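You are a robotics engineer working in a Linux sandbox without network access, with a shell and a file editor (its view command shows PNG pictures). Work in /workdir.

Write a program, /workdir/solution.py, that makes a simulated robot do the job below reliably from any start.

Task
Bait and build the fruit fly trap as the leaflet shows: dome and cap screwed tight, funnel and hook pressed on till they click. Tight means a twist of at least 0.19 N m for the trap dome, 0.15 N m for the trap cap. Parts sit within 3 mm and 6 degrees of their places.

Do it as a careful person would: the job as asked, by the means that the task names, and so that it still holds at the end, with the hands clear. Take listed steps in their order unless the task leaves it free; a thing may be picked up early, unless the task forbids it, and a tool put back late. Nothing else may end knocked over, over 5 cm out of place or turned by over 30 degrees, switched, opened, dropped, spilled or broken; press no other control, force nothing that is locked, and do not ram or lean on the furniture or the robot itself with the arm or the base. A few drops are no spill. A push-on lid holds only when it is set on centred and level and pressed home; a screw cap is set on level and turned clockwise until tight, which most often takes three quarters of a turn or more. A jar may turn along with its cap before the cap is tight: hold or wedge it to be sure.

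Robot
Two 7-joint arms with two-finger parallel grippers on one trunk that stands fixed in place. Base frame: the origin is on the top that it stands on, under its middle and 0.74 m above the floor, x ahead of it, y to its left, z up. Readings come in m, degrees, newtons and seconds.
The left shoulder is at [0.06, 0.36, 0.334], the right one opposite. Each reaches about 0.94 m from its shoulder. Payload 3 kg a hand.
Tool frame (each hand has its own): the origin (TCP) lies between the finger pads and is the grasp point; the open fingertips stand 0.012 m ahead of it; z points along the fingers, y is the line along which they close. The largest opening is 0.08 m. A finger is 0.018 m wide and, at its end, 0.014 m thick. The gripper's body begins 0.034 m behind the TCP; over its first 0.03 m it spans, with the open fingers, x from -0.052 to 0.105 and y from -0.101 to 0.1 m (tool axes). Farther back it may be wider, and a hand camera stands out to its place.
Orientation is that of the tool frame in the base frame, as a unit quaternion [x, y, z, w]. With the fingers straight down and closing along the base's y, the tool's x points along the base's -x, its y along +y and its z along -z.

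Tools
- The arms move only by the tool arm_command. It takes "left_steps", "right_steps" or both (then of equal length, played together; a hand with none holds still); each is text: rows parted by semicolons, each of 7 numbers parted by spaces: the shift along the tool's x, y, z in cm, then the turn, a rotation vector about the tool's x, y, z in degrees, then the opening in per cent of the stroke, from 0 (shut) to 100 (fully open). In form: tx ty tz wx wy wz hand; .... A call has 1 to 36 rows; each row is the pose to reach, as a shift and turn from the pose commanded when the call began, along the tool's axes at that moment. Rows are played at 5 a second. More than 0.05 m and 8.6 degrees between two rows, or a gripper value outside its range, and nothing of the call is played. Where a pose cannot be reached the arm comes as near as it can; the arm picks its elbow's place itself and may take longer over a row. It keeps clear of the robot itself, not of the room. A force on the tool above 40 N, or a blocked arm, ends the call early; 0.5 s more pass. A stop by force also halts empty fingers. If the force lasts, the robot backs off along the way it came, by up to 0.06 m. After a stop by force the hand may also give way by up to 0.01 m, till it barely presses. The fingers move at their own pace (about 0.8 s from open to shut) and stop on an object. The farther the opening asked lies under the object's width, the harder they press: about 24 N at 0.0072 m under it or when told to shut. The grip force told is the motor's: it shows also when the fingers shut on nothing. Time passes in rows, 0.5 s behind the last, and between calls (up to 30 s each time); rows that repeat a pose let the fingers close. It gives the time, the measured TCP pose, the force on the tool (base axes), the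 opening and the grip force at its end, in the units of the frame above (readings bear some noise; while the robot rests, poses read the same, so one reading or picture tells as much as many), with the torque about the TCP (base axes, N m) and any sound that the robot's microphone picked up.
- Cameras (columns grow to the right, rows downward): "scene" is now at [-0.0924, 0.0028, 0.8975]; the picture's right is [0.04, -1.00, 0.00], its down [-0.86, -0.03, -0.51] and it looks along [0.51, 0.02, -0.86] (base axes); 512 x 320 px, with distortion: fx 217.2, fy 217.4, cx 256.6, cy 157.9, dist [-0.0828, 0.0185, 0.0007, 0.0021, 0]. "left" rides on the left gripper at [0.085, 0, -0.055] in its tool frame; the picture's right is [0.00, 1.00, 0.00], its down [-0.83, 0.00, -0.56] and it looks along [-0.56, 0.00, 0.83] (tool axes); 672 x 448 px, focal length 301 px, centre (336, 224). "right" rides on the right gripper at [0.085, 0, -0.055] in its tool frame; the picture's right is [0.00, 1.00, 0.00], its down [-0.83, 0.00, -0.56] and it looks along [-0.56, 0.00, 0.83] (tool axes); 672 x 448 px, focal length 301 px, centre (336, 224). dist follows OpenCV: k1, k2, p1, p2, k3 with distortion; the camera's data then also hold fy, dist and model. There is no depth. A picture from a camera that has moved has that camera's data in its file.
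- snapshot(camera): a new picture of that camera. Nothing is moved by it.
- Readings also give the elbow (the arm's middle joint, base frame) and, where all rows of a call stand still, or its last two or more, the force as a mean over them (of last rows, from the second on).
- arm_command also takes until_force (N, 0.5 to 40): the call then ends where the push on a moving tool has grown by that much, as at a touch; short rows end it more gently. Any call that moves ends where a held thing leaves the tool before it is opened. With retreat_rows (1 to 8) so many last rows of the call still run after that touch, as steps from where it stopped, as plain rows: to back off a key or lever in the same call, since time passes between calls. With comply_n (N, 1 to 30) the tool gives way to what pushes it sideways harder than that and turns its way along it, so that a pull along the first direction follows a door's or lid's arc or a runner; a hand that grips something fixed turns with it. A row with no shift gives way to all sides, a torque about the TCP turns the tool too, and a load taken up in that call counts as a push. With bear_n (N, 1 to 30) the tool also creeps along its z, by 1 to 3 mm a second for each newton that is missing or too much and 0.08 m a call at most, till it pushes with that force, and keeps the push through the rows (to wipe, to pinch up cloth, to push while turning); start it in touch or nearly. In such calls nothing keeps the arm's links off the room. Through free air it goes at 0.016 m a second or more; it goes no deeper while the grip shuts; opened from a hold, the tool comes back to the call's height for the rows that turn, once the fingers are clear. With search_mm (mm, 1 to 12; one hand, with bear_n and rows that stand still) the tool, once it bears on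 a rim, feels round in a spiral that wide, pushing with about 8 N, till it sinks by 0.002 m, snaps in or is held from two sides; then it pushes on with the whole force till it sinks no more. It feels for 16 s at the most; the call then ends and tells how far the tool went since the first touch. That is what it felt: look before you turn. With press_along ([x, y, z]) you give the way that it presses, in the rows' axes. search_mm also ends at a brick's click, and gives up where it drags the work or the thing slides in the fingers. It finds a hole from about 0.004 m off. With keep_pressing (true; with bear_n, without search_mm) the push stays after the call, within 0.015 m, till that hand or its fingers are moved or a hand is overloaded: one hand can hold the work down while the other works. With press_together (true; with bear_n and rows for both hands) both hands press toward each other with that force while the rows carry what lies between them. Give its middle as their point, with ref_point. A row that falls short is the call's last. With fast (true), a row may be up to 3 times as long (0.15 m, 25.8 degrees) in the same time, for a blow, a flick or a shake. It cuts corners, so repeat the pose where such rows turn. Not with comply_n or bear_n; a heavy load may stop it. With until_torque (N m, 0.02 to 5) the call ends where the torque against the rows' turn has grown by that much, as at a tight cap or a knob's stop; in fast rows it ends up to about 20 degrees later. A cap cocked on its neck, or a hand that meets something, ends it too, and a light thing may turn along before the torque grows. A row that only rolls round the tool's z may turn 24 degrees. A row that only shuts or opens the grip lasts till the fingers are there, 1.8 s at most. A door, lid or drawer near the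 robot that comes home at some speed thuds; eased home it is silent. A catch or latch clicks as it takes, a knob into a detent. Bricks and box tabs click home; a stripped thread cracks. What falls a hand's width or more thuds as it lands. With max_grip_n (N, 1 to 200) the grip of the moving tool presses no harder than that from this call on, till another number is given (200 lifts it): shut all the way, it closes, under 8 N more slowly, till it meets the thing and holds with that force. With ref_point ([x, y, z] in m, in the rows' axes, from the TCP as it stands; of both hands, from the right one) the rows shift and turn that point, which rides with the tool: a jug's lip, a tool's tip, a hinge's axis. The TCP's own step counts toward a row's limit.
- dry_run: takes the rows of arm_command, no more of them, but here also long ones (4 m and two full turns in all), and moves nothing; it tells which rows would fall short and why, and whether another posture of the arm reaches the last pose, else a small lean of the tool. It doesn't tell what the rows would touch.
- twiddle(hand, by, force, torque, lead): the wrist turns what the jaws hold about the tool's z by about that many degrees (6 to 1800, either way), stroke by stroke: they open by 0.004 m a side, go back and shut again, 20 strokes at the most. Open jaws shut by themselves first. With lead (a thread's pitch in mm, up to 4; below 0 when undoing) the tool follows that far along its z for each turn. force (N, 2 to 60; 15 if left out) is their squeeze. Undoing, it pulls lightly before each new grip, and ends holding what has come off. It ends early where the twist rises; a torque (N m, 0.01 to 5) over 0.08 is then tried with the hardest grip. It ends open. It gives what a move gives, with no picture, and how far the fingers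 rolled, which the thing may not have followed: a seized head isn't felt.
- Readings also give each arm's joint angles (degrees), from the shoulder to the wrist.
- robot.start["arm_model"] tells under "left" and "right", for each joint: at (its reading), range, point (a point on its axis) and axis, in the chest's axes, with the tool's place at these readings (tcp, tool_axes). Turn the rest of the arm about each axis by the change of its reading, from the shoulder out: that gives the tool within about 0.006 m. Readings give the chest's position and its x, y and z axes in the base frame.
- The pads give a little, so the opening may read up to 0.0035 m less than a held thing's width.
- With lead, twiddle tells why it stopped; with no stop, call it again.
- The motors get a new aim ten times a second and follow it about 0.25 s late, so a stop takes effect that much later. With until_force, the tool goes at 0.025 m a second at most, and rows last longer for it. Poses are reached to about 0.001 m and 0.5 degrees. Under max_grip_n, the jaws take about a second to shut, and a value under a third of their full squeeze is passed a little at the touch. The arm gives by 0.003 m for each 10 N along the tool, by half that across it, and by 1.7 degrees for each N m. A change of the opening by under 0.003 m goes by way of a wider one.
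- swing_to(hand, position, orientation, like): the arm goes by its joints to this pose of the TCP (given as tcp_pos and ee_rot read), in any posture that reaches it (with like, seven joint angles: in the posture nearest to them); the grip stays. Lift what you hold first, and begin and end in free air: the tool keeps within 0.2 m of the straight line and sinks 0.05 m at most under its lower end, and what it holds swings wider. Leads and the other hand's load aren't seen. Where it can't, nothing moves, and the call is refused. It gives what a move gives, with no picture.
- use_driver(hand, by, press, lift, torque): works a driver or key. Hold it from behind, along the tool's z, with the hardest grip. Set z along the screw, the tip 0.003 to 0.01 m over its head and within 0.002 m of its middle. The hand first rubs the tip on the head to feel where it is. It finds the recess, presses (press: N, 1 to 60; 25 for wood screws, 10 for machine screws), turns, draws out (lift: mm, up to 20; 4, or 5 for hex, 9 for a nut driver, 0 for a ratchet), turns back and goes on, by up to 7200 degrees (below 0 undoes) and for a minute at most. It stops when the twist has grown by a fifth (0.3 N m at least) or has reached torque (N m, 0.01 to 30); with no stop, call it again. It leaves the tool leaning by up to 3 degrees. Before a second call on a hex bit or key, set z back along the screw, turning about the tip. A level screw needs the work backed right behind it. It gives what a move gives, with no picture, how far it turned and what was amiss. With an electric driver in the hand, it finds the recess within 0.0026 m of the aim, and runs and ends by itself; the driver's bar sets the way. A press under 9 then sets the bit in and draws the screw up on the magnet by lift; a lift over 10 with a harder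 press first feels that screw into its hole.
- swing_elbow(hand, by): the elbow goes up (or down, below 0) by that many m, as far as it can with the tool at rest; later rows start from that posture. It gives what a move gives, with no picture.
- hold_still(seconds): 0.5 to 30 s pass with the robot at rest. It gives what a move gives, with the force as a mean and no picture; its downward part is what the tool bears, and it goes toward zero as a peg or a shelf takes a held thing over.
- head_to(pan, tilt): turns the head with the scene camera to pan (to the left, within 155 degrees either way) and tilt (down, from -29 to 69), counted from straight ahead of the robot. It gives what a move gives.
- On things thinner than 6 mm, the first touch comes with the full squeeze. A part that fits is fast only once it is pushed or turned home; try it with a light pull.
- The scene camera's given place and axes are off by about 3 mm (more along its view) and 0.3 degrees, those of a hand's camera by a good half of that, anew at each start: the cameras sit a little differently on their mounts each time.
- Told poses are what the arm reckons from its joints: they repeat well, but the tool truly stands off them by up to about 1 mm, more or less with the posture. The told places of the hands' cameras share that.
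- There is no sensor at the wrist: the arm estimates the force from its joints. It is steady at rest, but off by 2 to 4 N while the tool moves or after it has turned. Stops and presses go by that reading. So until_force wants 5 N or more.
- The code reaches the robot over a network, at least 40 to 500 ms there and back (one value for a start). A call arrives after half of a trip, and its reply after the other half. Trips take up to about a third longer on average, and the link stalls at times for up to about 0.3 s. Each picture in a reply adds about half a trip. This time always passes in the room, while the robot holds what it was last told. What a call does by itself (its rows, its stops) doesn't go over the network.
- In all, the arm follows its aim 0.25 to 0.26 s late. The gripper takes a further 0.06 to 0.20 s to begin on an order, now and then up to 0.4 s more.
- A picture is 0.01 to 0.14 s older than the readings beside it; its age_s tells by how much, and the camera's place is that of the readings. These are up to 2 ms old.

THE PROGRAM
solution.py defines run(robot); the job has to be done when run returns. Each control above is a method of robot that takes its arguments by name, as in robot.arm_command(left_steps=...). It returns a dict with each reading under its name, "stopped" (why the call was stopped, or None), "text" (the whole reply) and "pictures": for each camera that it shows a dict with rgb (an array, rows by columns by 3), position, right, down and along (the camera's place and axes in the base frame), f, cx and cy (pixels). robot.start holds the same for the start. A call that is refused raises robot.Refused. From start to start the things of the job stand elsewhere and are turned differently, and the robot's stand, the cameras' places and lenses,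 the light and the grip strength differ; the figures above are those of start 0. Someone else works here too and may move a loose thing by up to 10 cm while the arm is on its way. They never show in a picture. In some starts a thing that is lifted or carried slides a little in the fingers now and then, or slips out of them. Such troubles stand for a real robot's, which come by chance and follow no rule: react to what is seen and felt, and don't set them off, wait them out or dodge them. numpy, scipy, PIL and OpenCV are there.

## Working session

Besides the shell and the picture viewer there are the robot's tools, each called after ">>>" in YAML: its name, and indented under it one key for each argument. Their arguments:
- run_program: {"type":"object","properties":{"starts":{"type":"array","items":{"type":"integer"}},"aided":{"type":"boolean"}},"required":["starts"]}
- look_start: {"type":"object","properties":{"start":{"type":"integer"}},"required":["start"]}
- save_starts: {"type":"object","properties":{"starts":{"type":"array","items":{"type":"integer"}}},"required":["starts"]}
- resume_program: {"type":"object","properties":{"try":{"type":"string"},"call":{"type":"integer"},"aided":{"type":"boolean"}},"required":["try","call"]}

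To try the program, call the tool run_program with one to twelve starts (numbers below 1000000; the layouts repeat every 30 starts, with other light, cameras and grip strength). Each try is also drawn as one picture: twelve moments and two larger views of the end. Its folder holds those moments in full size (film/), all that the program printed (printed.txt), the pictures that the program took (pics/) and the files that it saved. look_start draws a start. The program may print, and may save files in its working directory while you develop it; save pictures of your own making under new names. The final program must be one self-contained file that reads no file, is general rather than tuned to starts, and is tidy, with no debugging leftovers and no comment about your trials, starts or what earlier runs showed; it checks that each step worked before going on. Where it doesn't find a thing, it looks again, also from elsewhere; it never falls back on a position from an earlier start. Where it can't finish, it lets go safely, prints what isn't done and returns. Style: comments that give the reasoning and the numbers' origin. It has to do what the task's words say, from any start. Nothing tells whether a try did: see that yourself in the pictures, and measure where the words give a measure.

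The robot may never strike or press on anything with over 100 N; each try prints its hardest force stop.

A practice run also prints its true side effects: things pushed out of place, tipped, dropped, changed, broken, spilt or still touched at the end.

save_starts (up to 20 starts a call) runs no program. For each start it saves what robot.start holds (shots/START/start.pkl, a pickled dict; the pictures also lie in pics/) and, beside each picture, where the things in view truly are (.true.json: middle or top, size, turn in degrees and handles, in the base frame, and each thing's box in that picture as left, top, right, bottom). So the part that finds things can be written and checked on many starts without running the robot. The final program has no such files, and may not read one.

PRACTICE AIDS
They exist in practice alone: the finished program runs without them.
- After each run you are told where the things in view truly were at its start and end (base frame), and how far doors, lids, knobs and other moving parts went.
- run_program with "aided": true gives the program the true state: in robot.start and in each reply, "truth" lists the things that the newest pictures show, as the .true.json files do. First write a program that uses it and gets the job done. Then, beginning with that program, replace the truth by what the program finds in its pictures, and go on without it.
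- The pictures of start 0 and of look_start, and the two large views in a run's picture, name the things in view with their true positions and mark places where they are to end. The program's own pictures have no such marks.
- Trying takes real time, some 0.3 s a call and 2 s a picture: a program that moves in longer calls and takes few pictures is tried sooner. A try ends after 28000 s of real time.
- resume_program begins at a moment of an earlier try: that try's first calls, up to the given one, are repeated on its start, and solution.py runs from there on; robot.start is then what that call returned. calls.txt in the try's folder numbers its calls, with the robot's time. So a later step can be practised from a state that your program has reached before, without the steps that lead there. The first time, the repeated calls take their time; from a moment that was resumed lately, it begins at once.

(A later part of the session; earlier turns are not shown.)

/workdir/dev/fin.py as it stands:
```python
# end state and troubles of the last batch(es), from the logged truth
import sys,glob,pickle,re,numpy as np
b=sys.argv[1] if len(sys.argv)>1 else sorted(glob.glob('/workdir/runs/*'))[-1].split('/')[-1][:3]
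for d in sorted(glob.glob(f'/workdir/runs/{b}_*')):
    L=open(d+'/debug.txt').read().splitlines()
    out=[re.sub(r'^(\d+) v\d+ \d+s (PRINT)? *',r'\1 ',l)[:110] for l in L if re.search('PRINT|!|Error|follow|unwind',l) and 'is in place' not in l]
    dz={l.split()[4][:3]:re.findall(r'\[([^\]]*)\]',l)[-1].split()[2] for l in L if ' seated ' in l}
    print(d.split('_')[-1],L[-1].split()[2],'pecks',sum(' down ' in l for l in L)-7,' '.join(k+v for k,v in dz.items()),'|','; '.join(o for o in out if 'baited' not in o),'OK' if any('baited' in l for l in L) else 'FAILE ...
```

>>> run_program:
  starts: [16,17,18,19,30,31,32,33,34,35,36,37]
  aided: true

```text
start 16: the program ran to its end; ended at 640 s after 394 calls; force stops 0; side effects: none; picture: runs/025_start16/film.png
truly, at the start (base frame, m): lure basket middle [0.305, -0.11, 0.033], turned -90.0 degrees; lure stick middle [0.405, -0.11, 0.031], turned -90.0 degrees; entry funnel middle [0.305, 0.2, 0.026], turned -90.0 degrees; trap dome middle [0.385, 0.33, 0.052], turned -90.0 degrees; trap cap middle [0.325, -0.21, 0.027], turned -90.0 degrees; hanging hook middle [0.425, -0.23, 0.051], turned -90.0 degrees; fly trap leaflet middle [0.644, 0.045, 0.133], turned -92.0 degrees; orange t-shirt middle [0.643, 0.674, 0.05], its own corners (two of the hem, then the upper outer ends) [[0.74, 0.632, 0.006], [0.709, 0.65, 0.005], [0.74, 0.714, 0.034], [0.739, 0.7, 0.008]], the middle of its top edge [0.587, 0.695, 0.085], 12% lying open; trap bowl middle [0.345, 0.04, 0.033], turned -90.0 degrees
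truly, at the end (base frame, m): yeast tablet middle [0.31, 0.04, 0.021], turned -74.0 degrees; entry funnel middle [0.345, 0.041, 0.044], turned -91.0 degrees; trap dome middle [0.345, 0.041, 0.094], turned -1.0 degrees; trap cap middle [0.345, 0.041, 0.147], turned 179.0 degrees; hanging hook middle [0.345, 0.041, 0.197], turned -90.0 degrees; folded orange t-shirt middle [0.343, 0.658, 0.029], turned -89.0 degrees; folded orange t-shirt middle [0.337, 0.663, 0.01], turned -91.0 degrees; orange t-shirt middle [0.643, 0.674, 0.05], its own corners (two of the hem, then the upper outer ends) [[0.74, 0.632, 0.006], [0.709, 0.65, 0.005], [0.74, 0.714, 0.034], [0.739, 0.7, 0.008]], the middle of its top edge [0.587, 0.695, 0.085], 12% lying open; laundry tub middle [0.639, 0.68, 0.04], turned -90.0 degrees

start 17: the program ran to its end; ended at 542 s after 333 calls; force stops 0; side effects: none; picture: runs/025_start17/film.png
truly, at the start (base frame, m): lure basket middle [0.305, -0.11, 0.033], turned -90.0 degrees; lure stick middle [0.405, -0.11, 0.031], turned -90.0 degrees; entry funnel middle [0.305, 0.2, 0.026], turned -90.0 degrees; trap dome middle [0.385, 0.33, 0.052], turned -90.0 degrees; trap cap middle [0.325, -0.21, 0.027], turned -90.0 degrees; hanging hook middle [0.425, -0.23, 0.051], turned -90.0 degrees; fly trap leaflet middle [0.641, 0.006, 0.133], turned -88.0 degrees; orange t-shirt middle [0.643, 0.674, 0.05], its own corners (two of the hem, then the upper outer ends) [[0.74, 0.632, 0.006], [0.709, 0.65, 0.005], [0.74, 0.714, 0.034], [0.739, 0.7, 0.008]], the middle of its top edge [0.587, 0.695, 0.085], 12% lying open
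truly, at the end (base frame, m): yeast tablet middle [0.309, 0.04, 0.021], turned -77.0 degrees; entry funnel middle [0.345, 0.04, 0.044], turned -91.0 degrees; trap dome middle [0.345, 0.04, 0.094], turned 0.0 degrees; trap cap middle [0.345, 0.04, 0.147], turned 179.0 degrees; hanging hook middle [0.345, 0.04, 0.197], turned -90.0 degrees; folded orange t-shirt middle [0.343, 0.658, 0.029], turned -89.0 degrees; folded orange t-shirt middle [0.337, 0.663, 0.01], turned -91.0 degrees; orange t-shirt middle [0.643, 0.674, 0.05], its own corners (two of the hem, then the upper outer ends) [[0.74, 0.632, 0.006], [0.709, 0.65, 0.005], [0.74, 0.714, 0.034], [0.739, 0.7, 0.008]], the middle of its top edge [0.587, 0.695, 0.085], 12% lying open; laundry tub middle [0.639, 0.68, 0.04], turned -90.0 degrees

start 18: the program ran to its end; ended at 639 s after 320 calls; force stops 0; side effects: none; picture: runs/025_start18/film.png
truly, at the start (base frame, m): lure basket middle [0.305, -0.11, 0.033], turned -90.0 degrees; lure stick middle [0.405, -0.11, 0.031], turned -90.0 degrees; entry funnel middle [0.305, 0.2, 0.026], turned -90.0 degrees; trap dome middle [0.385, 0.33, 0.052], turned -90.0 degrees; trap cap middle [0.325, -0.21, 0.027], turned -90.0 degrees; hanging hook middle [0.425, -0.23, 0.051], turned -90.0 degrees; fly trap leaflet middle [0.644, 0.051, 0.133], turned -91.0 degrees; trap bowl middle [0.345, 0.04, 0.033], turned -90.0 degrees; fly trap board middle [0.345, 0.04, 0.01], turned -90.0 degrees
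truly, at the end (base frame, m): yeast tablet middle [0.31, 0.039, 0.021], turned -73.0 degrees; entry funnel middle [0.345, 0.039, 0.044], turned -91.0 degrees; trap dome middle [0.345, 0.039, 0.094], turned 0.0 degrees; trap cap middle [0.345, 0.039, 0.147], turned 178.0 degrees; hanging hook middle [0.345, 0.039, 0.197], turned -91.0 degrees; folded orange t-shirt middle [0.343, 0.658, 0.029], turned -89.0 degrees; folded orange t-shirt middle [0.337, 0.663, 0.01], turned -91.0 degrees; orange t-shirt middle [0.643, 0.674, 0.05], its own corners (two of the hem, then the upper outer ends) [[0.74, 0.632, 0.006], [0.709, 0.65, 0.005], [0.74, 0.714, 0.034], [0.739, 0.7, 0.008]], the middle of its top edge [0.587, 0.695, 0.085], 12% lying open; laundry tub middle [0.639, 0.68, 0.04], turned -90.0 degrees

start 19: the program ran to its end; ended at 657 s after 357 calls; force stops 0; side effects: none; picture: runs/025_start19/film.png
truly, at the start (base frame, m): lure basket middle [0.305, -0.11, 0.033], turned -90.0 degrees; lure stick middle [0.405, -0.11, 0.031], turned -90.0 degrees; entry funnel middle [0.305, 0.2, 0.026], turned -90.0 degrees; trap dome middle [0.385, 0.33, 0.052], turned -90.0 degrees; trap cap middle [0.325, -0.21, 0.027], turned -90.0 degrees; hanging hook middle [0.425, -0.23, 0.051], turned -90.0 degrees; fly trap leaflet middle [0.64, 0.01, 0.133], turned -91.0 degrees; orange t-shirt middle [0.643, 0.674, 0.05], its own corners (two of the hem, then the upper outer ends) [[0.74, 0.632, 0.006], [0.709, 0.65, 0.005], [0.74, 0.714, 0.034], [0.739, 0.7, 0.008]], the middle of its top edge [0.587, 0.695, 0.085], 12% lying open; laundry tub middle [0.639, 0.68, 0.04], turned -90.0 degrees; folded orange t-shirt middle [0.343, 0.658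, 0.029], turned -89.0 degrees; trap bowl middle [0.345, 0.04, 0.033], turned -90.0 degrees; fly trap board middle [0.345, 0.04, 0.01], turned -90.0 degrees
truly, at the end (base frame, m): yeast tablet middle [0.308, 0.039, 0.021], turned -74.0 degrees; entry funnel middle [0.345, 0.039, 0.044], turned -91.0 degrees; trap dome middle [0.345, 0.039, 0.094], turned -1.0 degrees; trap cap middle [0.345, 0.039, 0.147], turned 180.0 degrees; hanging hook middle [0.345, 0.039, 0.197], turned -90.0 degrees; folded orange t-shirt middle [0.343, 0.658, 0.029], turned -89.0 degrees; folded orange t-shirt middle [0.337, 0.663, 0.01], turned -91.0 degrees; orange t-shirt middle [0.643, 0.674, 0.05], its own corners (two of the hem, then the upper outer ends) [[0.74, 0.632, 0.006], [0.709, 0.65, 0.005], [0.74, 0.714, 0.034], [0.739, 0.7, 0.008]], the middle of its top edge [0.587, 0.695, 0.085], 12% lying open; laundry tub middle [0.639, 0.68, 0.04], turned -90.0 degrees

start 30: the program ran to its end; ended at 554 s after 344 calls; force stops 0; side effects: none; picture: runs/025_start30/film.png
truly, at the start (base frame, m): yeast tablet middle [0.405, 0.2, 0.017], turned -90.0 degrees; lure basket middle [0.305, -0.11, 0.033], turned -90.0 degrees; lure stick middle [0.405, -0.11, 0.031], turned -90.0 degrees; entry funnel middle [0.305, 0.2, 0.026], turned -90.0 degrees; trap dome middle [0.385, 0.33, 0.052], turned -90.0 degrees; trap cap middle [0.325, -0.21, 0.027], turned -90.0 degrees; hanging hook middle [0.425, -0.23, 0.051], turned -90.0 degrees; fly trap leaflet middle [0.645, 0.032, 0.133], turned -90.0 degrees; trap bowl middle [0.345, 0.04, 0.033], turned -90.0 degrees; orange t-shirt middle [0.644, 0.674, 0.05], its own corners (two of the hem,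 then the upper outer ends) [[0.741, 0.631, 0.006], [0.709, 0.649, 0.005], [0.74, 0.714, 0.034], [0.739, 0.7, 0.008]], the middle of its top edge [0.587, 0.694, 0.085], 12% lying open; fly trap board middle [0.345, 0.04, 0.01], turned -90.0 degrees; laundry tub middle [0.639, 0.68, 0.04], turned -90.0 degrees
truly, at the end (base frame, m): yeast tablet middle [0.31, 0.04, 0.021], turned -75.0 degrees; entry funnel middle [0.345, 0.041, 0.044], turned -90.0 degrees; trap dome middle [0.345, 0.041, 0.094], turned 0.0 degrees; trap cap middle [0.345, 0.041, 0.147], turned 180.0 degrees; hanging hook middle [0.345, 0.041, 0.197], turned -91.0 degrees; folded orange t-shirt middle [0.344, 0.658, 0.029], turned -89.0 degrees; folded orange t-shirt middle [0.338, 0.663, 0.01], turned -91.0 degrees; orange t-shirt middle [0.644, 0.674, 0.05], its own corners (two of the hem, then the upper outer ends) [[0.741, 0.631, 0.006], [0.709, 0.649, 0.005], [0.74, 0.714, 0.034], [0.739, 0.7, 0.008]], the middle of its top edge [0.587, 0.694, 0.085], 12% lying open; laundry tub middle [0.639, 0.68, 0.04], turned -90.0 degrees

start 31: the program ran to its end; ended at 1929 s after 967 calls; force stops 1, the hardest at 45 N; side effects: trap bowl tipped; picture: runs/025_start31/film.png
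truly, at the start (base frame, m): yeast tablet middle [0.405, 0.2, 0.017], turned -90.0 degrees; lure basket middle [0.305, -0.11, 0.033], turned -90.0 degrees; lure stick middle [0.405, -0.11, 0.031], turned -90.0 degrees; entry funnel middle [0.305, 0.2, 0.026], turned -90.0 degrees; trap dome middle [0.385, 0.33, 0.052], turned -90.0 degrees; trap cap middle [0.325, -0.21, 0.027], turned -90.0 degrees; hanging hook middle [0.425, -0.23, 0.051], turned -90.0 degrees; fly trap leaflet middle [0.643, 0.047, 0.133], turned -91.0 degrees; trap bowl middle [0.345, 0.04, 0.033], turned -90.0 degrees; fly trap board middle [0.345, 0.04, 0.01], turned -90.0 degrees; orange t-shirt middle [0.643, 0.674, 0.05], its own corners (two of the hem, then the upper outer ends) [[0.74, 0.632, 0.006], [0.709, 0.65, 0.005], [0.74, 0.714, 0.034], [0.739, 0.7, 0.008]], the middle of its top edge [0.587, 0.695, 0.085], 12% lying open
truly, at the end (base frame, m): lure basket middle [0.479, 0.156, 0.054], turned -73.0 degrees; trap dome middle [0.448, 0.152, 0.059], turned -86.0 degrees; trap cap middle [0.502, 0.159, 0.053], turned -80.0 degrees; hanging hook middle [0.425, -0.23, 0.051], turned -90.0 degrees; folded orange t-shirt middle [0.343, 0.658, 0.029], turned -89.0 degrees; folded orange t-shirt middle [0.337, 0.663, 0.01], turned -91.0 degrees; orange t-shirt middle [0.643, 0.674, 0.05], its own corners (two of the hem, then the upper outer ends) [[0.74, 0.632, 0.006], [0.709, 0.65, 0.005], [0.74, 0.714, 0.034], [0.739, 0.7, 0.008]], the middle of its top edge [0.587, 0.695, 0.085], 12% lying open; laundry tub middle [0.639, 0.68, 0.04], turned -90.0 degrees

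start 32: the program ran to its end; ended at 681 s after 380 calls; force stops 0; side effects: none; picture: runs/025_start32/film.png
truly, at the start (base frame, m): yeast tablet middle [0.405, 0.2, 0.017], turned -90.0 degrees; lure basket middle [0.305, -0.11, 0.033], turned -90.0 degrees; lure stick middle [0.405, -0.11, 0.031], turned -90.0 degrees; entry funnel middle [0.305, 0.2, 0.026], turned -90.0 degrees; trap dome middle [0.385, 0.33, 0.052], turned -90.0 degrees; trap cap middle [0.325, -0.21, 0.027], turned -90.0 degrees; hanging hook middle [0.425, -0.23, 0.051], turned -90.0 degrees; fly trap leaflet middle [0.639, 0.041, 0.133], turned -89.0 degrees; trap bowl middle [0.345, 0.04, 0.033], turned -90.0 degrees; fly trap board middle [0.345, 0.04, 0.01], turned -90.0 degrees
truly, at the end (base frame, m): yeast tablet middle [0.31, 0.041, 0.021], turned -73.0 degrees; entry funnel middle [0.345, 0.041, 0.044], turned -91.0 degrees; trap dome middle [0.345, 0.041, 0.094], turned 0.0 degrees; trap cap middle [0.345, 0.041, 0.147], turned 84.0 degrees; hanging hook middle [0.345, 0.041, 0.197], turned -91.0 degrees; folded orange t-shirt middle [0.344, 0.658, 0.029], turned -89.0 degrees; folded orange t-shirt middle [0.338, 0.663, 0.01], turned -91.0 degrees; orange t-shirt middle [0.644, 0.674, 0.05], its own corners (two of the hem, then the upper outer ends) [[0.741, 0.631, 0.006], [0.709, 0.649, 0.005], [0.74, 0.714, 0.034], [0.739, 0.7, 0.008]], the middle of its top edge [0.587, 0.694, 0.085], 12% lying open; laundry tub middle [0.639, 0.68, 0.04], turned -90.0 degrees

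start 33: the program ran to its end; ended at 622 s after 348 calls; force stops 0; side effects: none; picture: runs/025_start33/film.png
truly, at the start (base frame, m): yeast tablet middle [0.405, 0.2, 0.017], turned -90.0 degrees; lure basket middle [0.305, -0.11, 0.033], turned -90.0 degrees; lure stick middle [0.405, -0.11, 0.031], turned -90.0 degrees; entry funnel middle [0.305, 0.2, 0.026], turned -90.0 degrees; trap dome middle [0.385, 0.33, 0.052], turned -90.0 degrees; trap cap middle [0.325, -0.21, 0.027], turned -90.0 degrees; hanging hook middle [0.425, -0.23, 0.051], turned -90.0 degrees; fly trap leaflet middle [0.641, 0.025, 0.133], turned -91.0 degrees; trap bowl middle [0.345, 0.04, 0.033], turned -90.0 degrees; fly trap board middle [0.345, 0.04, 0.01], turned -90.0 degrees; orange t-shirt middle [0.644, 0.674, 0.05], its own corners (two of the hem, then the upper outer ends) [[0.741, 0.631, 0.006], [0.709, 0.649, 0.005], [0.74, 0.714, 0.034], [0.739, 0.7, 0.008]], the middle of its top edge [0.587, 0.694, 0.085], 12% lying open; laundry tub middle [0.639, 0.68, 0.04], turned -90.0 degrees; folded orange t-shirt middle [0.344, 0.658, 0.029], turned -89.0 degrees; folded orange t-shirt middle [0.338, 0.663, 0.01], turned -91.0 degrees
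truly, at the end (base frame, m): yeast tablet middle [0.31, 0.04, 0.021], turned -71.0 degrees; entry funnel middle [0.345, 0.04, 0.044], turned -90.0 degrees; trap dome middle [0.345, 0.04, 0.094], turned 0.0 degrees; trap cap middle [0.345, 0.04, 0.147], turned -179.0 degrees; hanging hook middle [0.345, 0.04, 0.197], turned -91.0 degrees; folded orange t-shirt middle [0.344, 0.658, 0.029], turned -89.0 degrees; folded orange t-shirt middle [0.338, 0.663, 0.01], turned -91.0 degrees; orange t-shirt middle [0.644, 0.674, 0.05], its own corners (two of the hem, then the upper outer ends) [[0.741, 0.631, 0.006], [0.709, 0.649, 0.005], [0.74, 0.714, 0.034], [0.739, 0.7, 0.008]], the middle of its top edge [0.587, 0.694, 0.085], 12% lying open; laundry tub middle [0.639, 0.68, 0.04], turned -90.0 degrees

start 34: the program ran to its end; ended at 627 s after 384 calls; force stops 0; side effects: none; picture: runs/025_start34/film.png
truly, at the start (base frame, m): yeast tablet middle [0.405, 0.2, 0.017], turned -90.0 degrees; lure basket middle [0.305, -0.11, 0.033], turned -90.0 degrees; lure stick middle [0.405, -0.11, 0.031], turned -90.0 degrees; entry funnel middle [0.305, 0.2, 0.026], turned -90.0 degrees; trap dome middle [0.385, 0.33, 0.052], turned -90.0 degrees; trap cap middle [0.325, -0.21, 0.027], turned -90.0 degrees; hanging hook middle [0.425, -0.23, 0.051], turned -90.0 degrees; fly trap leaflet middle [0.641, 0.029, 0.133], turned -89.0 degrees; trap bowl middle [0.345, 0.04, 0.033], turned -90.0 degrees; fly trap board middle [0.345, 0.04, 0.01], turned -90.0 degrees
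truly, at the end (base frame, m): yeast tablet middle [0.311, 0.041, 0.021], turned -75.0 degrees; entry funnel middle [0.345, 0.04, 0.044], turned -91.0 degrees; trap dome middle [0.345, 0.04, 0.094], turned -1.0 degrees; trap cap middle [0.345, 0.04, 0.147], turned 178.0 degrees; hanging hook middle [0.345, 0.04, 0.197], turned -91.0 degrees; folded orange t-shirt middle [0.343, 0.658, 0.029], turned -89.0 degrees; folded orange t-shirt middle [0.337, 0.663, 0.01], turned -91.0 degrees; orange t-shirt middle [0.643, 0.674, 0.05], its own corners (two of the hem, then the upper outer ends) [[0.74, 0.632, 0.006], [0.709, 0.65, 0.005], [0.74, 0.714, 0.034], [0.739, 0.7, 0.008]], the middle of its top edge [0.587, 0.695, 0.085], 12% lying open; laundry tub middle [0.639, 0.68, 0.04], turned -90.0 degrees

start 35: the program ran to its end; ended at 685 s after 349 calls; force stops 0; side effects: none; picture: runs/025_start35/film.png
truly, at the start (base frame, m): yeast tablet middle [0.405, 0.2, 0.017], turned -90.0 degrees; lure basket middle [0.305, -0.11, 0.033], turned -90.0 degrees; lure stick middle [0.405, -0.11, 0.031], turned -90.0 degrees; entry funnel middle [0.305, 0.2, 0.026], turned -90.0 degrees; trap dome middle [0.385, 0.33, 0.052], turned -90.0 degrees; trap cap middle [0.325, -0.21, 0.027], turned -90.0 degrees; hanging hook middle [0.425, -0.23, 0.051], turned -90.0 degrees; fly trap leaflet middle [0.64, 0.02, 0.133], turned -89.0 degrees; trap bowl middle [0.345, 0.04, 0.033], turned -90.0 degrees
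truly, at the end (base frame, m): yeast tablet middle [0.308, 0.038, 0.021], turned -73.0 degrees; entry funnel middle [0.345, 0.039, 0.044], turned -90.0 degrees; trap dome middle [0.345, 0.039, 0.094], turned -1.0 degrees; trap cap middle [0.345, 0.039, 0.147], turned 178.0 degrees; hanging hook middle [0.345, 0.039, 0.197], turned -90.0 degrees; folded orange t-shirt middle [0.343, 0.658, 0.029], turned -89.0 degrees; folded orange t-shirt middle [0.337, 0.663, 0.01], turned -91.0 degrees; orange t-shirt middle [0.643, 0.674, 0.05], its own corners (two of the hem, then the upper outer ends) [[0.74, 0.632, 0.006], [0.709, 0.65, 0.005], [0.74, 0.714, 0.034], [0.739, 0.7, 0.008]], the middle of its top edge [0.587, 0.695, 0.085], 12% lying open; laundry tub middle [0.639, 0.68, 0.04], turned -90.0 degrees

start 36: the program ran to its end; ended at 561 s after 350 calls; force stops 0; side effects: none; picture: runs/025_start36/film.png
truly, at the start (base frame, m): yeast tablet middle [0.405, 0.2, 0.017], turned -90.0 degrees; lure basket middle [0.305, -0.11, 0.033], turned -90.0 degrees; lure stick middle [0.405, -0.11, 0.031], turned -90.0 degrees; entry funnel middle [0.305, 0.2, 0.026], turned -90.0 degrees; trap dome middle [0.385, 0.33, 0.052], turned -90.0 degrees; trap cap middle [0.325, -0.21, 0.027], turned -90.0 degrees; hanging hook middle [0.425, -0.23, 0.051], turned -90.0 degrees; fly trap leaflet middle [0.646, 0.028, 0.133], turned -90.0 degrees; trap bowl middle [0.345, 0.04, 0.033], turned -90.0 degrees; fly trap board middle [0.345, 0.04, 0.01], turned -90.0 degrees; orange t-shirt middle [0.644, 0.674, 0.05], its own corners (two of the hem, then the upper outer ends) [[0.741, 0.631, 0.006], [0.709, 0.649, 0.005], [0.74, 0.714, 0.034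], [0.739, 0.7, 0.008]], the middle of its top edge [0.587, 0.694, 0.085], 12% lying open
truly, at the end (base frame, m): yeast tablet middle [0.31, 0.039, 0.021], turned -75.0 degrees; entry funnel middle [0.345, 0.04, 0.044], turned -90.0 degrees; trap dome middle [0.345, 0.04, 0.094], turned 0.0 degrees; trap cap middle [0.345, 0.04, 0.147], turned 179.0 degrees; hanging hook middle [0.345, 0.04, 0.197], turned -92.0 degrees; folded orange t-shirt middle [0.344, 0.658, 0.029], turned -89.0 degrees; folded orange t-shirt middle [0.338, 0.663, 0.01], turned -91.0 degrees; orange t-shirt middle [0.644, 0.674, 0.05], its own corners (two of the hem, then the upper outer ends) [[0.741, 0.631, 0.006], [0.709, 0.649, 0.005], [0.74, 0.714, 0.034], [0.739, 0.7, 0.008]], the middle of its top edge [0.587, 0.694, 0.085], 12% lying open; laundry tub middle [0.639, 0.68, 0.04], turned -90.0 degrees

start 37: the program ran to its end; ended at 578 s after 357 calls; force stops 0; side effects: none; picture: runs/025_start37/film.png
truly, at the start (base frame, m): yeast tablet middle [0.405, 0.2, 0.017], turned -90.0 degrees; lure basket middle [0.305, -0.11, 0.033], turned -90.0 degrees; lure stick middle [0.405, -0.11, 0.031], turned -90.0 degrees; entry funnel middle [0.305, 0.2, 0.026], turned -90.0 degrees; trap dome middle [0.385, 0.33, 0.052], turned -90.0 degrees; trap cap middle [0.325, -0.21, 0.027], turned -90.0 degrees; hanging hook middle [0.425, -0.23, 0.051], turned -90.0 degrees; fly trap leaflet middle [0.639, 0.029, 0.133], turned -89.0 degrees; trap bowl middle [0.345, 0.04, 0.033], turned -90.0 degrees
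truly, at the end (base frame, m): yeast tablet middle [0.308, 0.041, 0.021], turned -75.0 degrees; entry funnel middle [0.345, 0.041, 0.044], turned -90.0 degrees; trap dome middle [0.345, 0.041, 0.094], turned -1.0 degrees; trap cap middle [0.345, 0.041, 0.147], turned 178.0 degrees; hanging hook middle [0.345, 0.041, 0.197], turned -92.0 degrees; folded orange t-shirt middle [0.344, 0.658, 0.029], turned -89.0 degrees; folded orange t-shirt middle [0.338, 0.663, 0.01], turned -91.0 degrees; orange t-shirt middle [0.644, 0.674, 0.05], its own corners (two of the hem, then the upper outer ends) [[0.741, 0.631, 0.006], [0.709, 0.649, 0.005], [0.74, 0.714, 0.034], [0.739, 0.7, 0.008]], the middle of its top edge [0.587, 0.694, 0.085], 12% lying open; laundry tub middle [0.639, 0.68, 0.04], turned -90.0 degrees
```

```bash
cd /workdir && python dev/fin.py
```

```text
start16 634s pecks 1 fun0.4 tab-0.9 dom0.4 bas0.2 sti1.8 cap0.1 hoo0.9 | 289 The cap: it is not seen down in its place.; 291 unwind left [38.4, -16.1, 5.4, 142.0, 12.9, 57.2, 67.9] OK
start17 537s pecks 0 fun0.9 tab2.2 dom0.2 bas-0.1 sti-0.4 cap0.3 hoo-0.3 |  OK
start18 632s pecks 0 fun0.2 tab1.6 dom-0. bas0.6 sti0.5 cap0.1 hoo1. |  OK
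start19 651s pecks 2 fun0.2 tab-0.3 dom0.4 bas-0.1 sti0.5 cap0.4 hoo-0.5 |  OK
start30 549s pecks 0 fun-0.3 tab0.8 dom0.1 bas0.3 sti0.8 cap0.8 hoo0.6 |  OK
start31 1925s pecks -1 fun-0.1 tab-0.2 dom0.1 bas0.7 sti1.7 cap7.5 | 220 The cap: it is not where it was.; 222 unwind left [67.4, 25.1, -2.5, 109.4, 1.6, 45.4, 64.1]; 365 The cap: it does not get tight.; 367 unwind left [22.9, -10.7, 26.1, 148.9, 7.0, 41.1, 13.8]; 388 ! ['stopped in row 4 (left hand): the force on the tool passed its limit at 45 N (the readings are from af; 388 The cap: the left arm stopped: stopped in row 4 (left hand): the force on the tool passed its limit at 45 ; 390 unwind left [17.0, -2.4, 22.1, 145.8, -11.1, 28.5, -150.8]; 424 The cap: the dome is not seen in its place.; 426 unwind left [2.1, -19.3, 40.7, 142.3, 26.0, 58.4, 57.4]; 449 The cap: the dome is not seen in its place.; 451 unwind left [31.7, -14.9, 11.9, 142.7, 15.5, 55.7, 65.7]; 474 The cap: the dome is not seen in its place.; 476 unwind left [32.1, -14.9, 11.7, 142.8, 15.2, 55.7, 66.1]; 535 The cap: the dome is not seen in its place.; 537 unwind left [-4.3, -21.2, 46.5, 141.8, 28.8, 59.9, 55.3]; 606 The cap: the dome is not seen in its place.; 608 unwind left [-5.9, -21.8, 48.0, 141.6, 29.4, 60.5, 54.7]; 961 Stopping, as the cap is nowhere to be seen. Not done: cap, hook.; 963 unwind left [-81.8, -48.9, 134.4, 68.3, 21.5, 59.4, -143.1] FAILED
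start32 675s pecks 3 fun0.2 tab-0.5 dom0. bas0.8 sti0.5 cap-0.1 hoo1.2 |  OK
start33 616s pecks 0 fun0.1 tab-0.7 dom0. bas0.4 sti0.9 cap0.4 hoo-0.2 | 54 unwind right [114.8, 29.4, -62.1, 133.6, 52.7, 47.0, 39.1] OK
start34 622s pecks 0 fun-0.5 tab-1.1 dom-0.2 bas0.2 sti-0.2 cap0.1 hoo1.2 | 169 The basket: the fingers did not close on it.; 171 unwind left [59.9, 15.8, 2.5, 131.6, -1.0, 32.6, 78.3] OK
start35 679s pecks 0 fun0.8 tab-5.1 dom-0. bas0.1 sti0.3 cap0.1 hoo0. |  OK
start36 556s pecks 0 fun-0. tab-3.4 dom0.1 bas0.6 sti0.2 cap0.6 hoo-0.3 |  OK
start37 573s pecks 1 fun0.6 tab0.1 dom0.3 bas0.5 sti0.6 cap0.7 hoo0.4 | 82 The tablet: it is not seen down in its place.; 84 unwind right [65.9, 4.4, -14.5, 136.2, 15.9, 42.9, 65.0] OK
```

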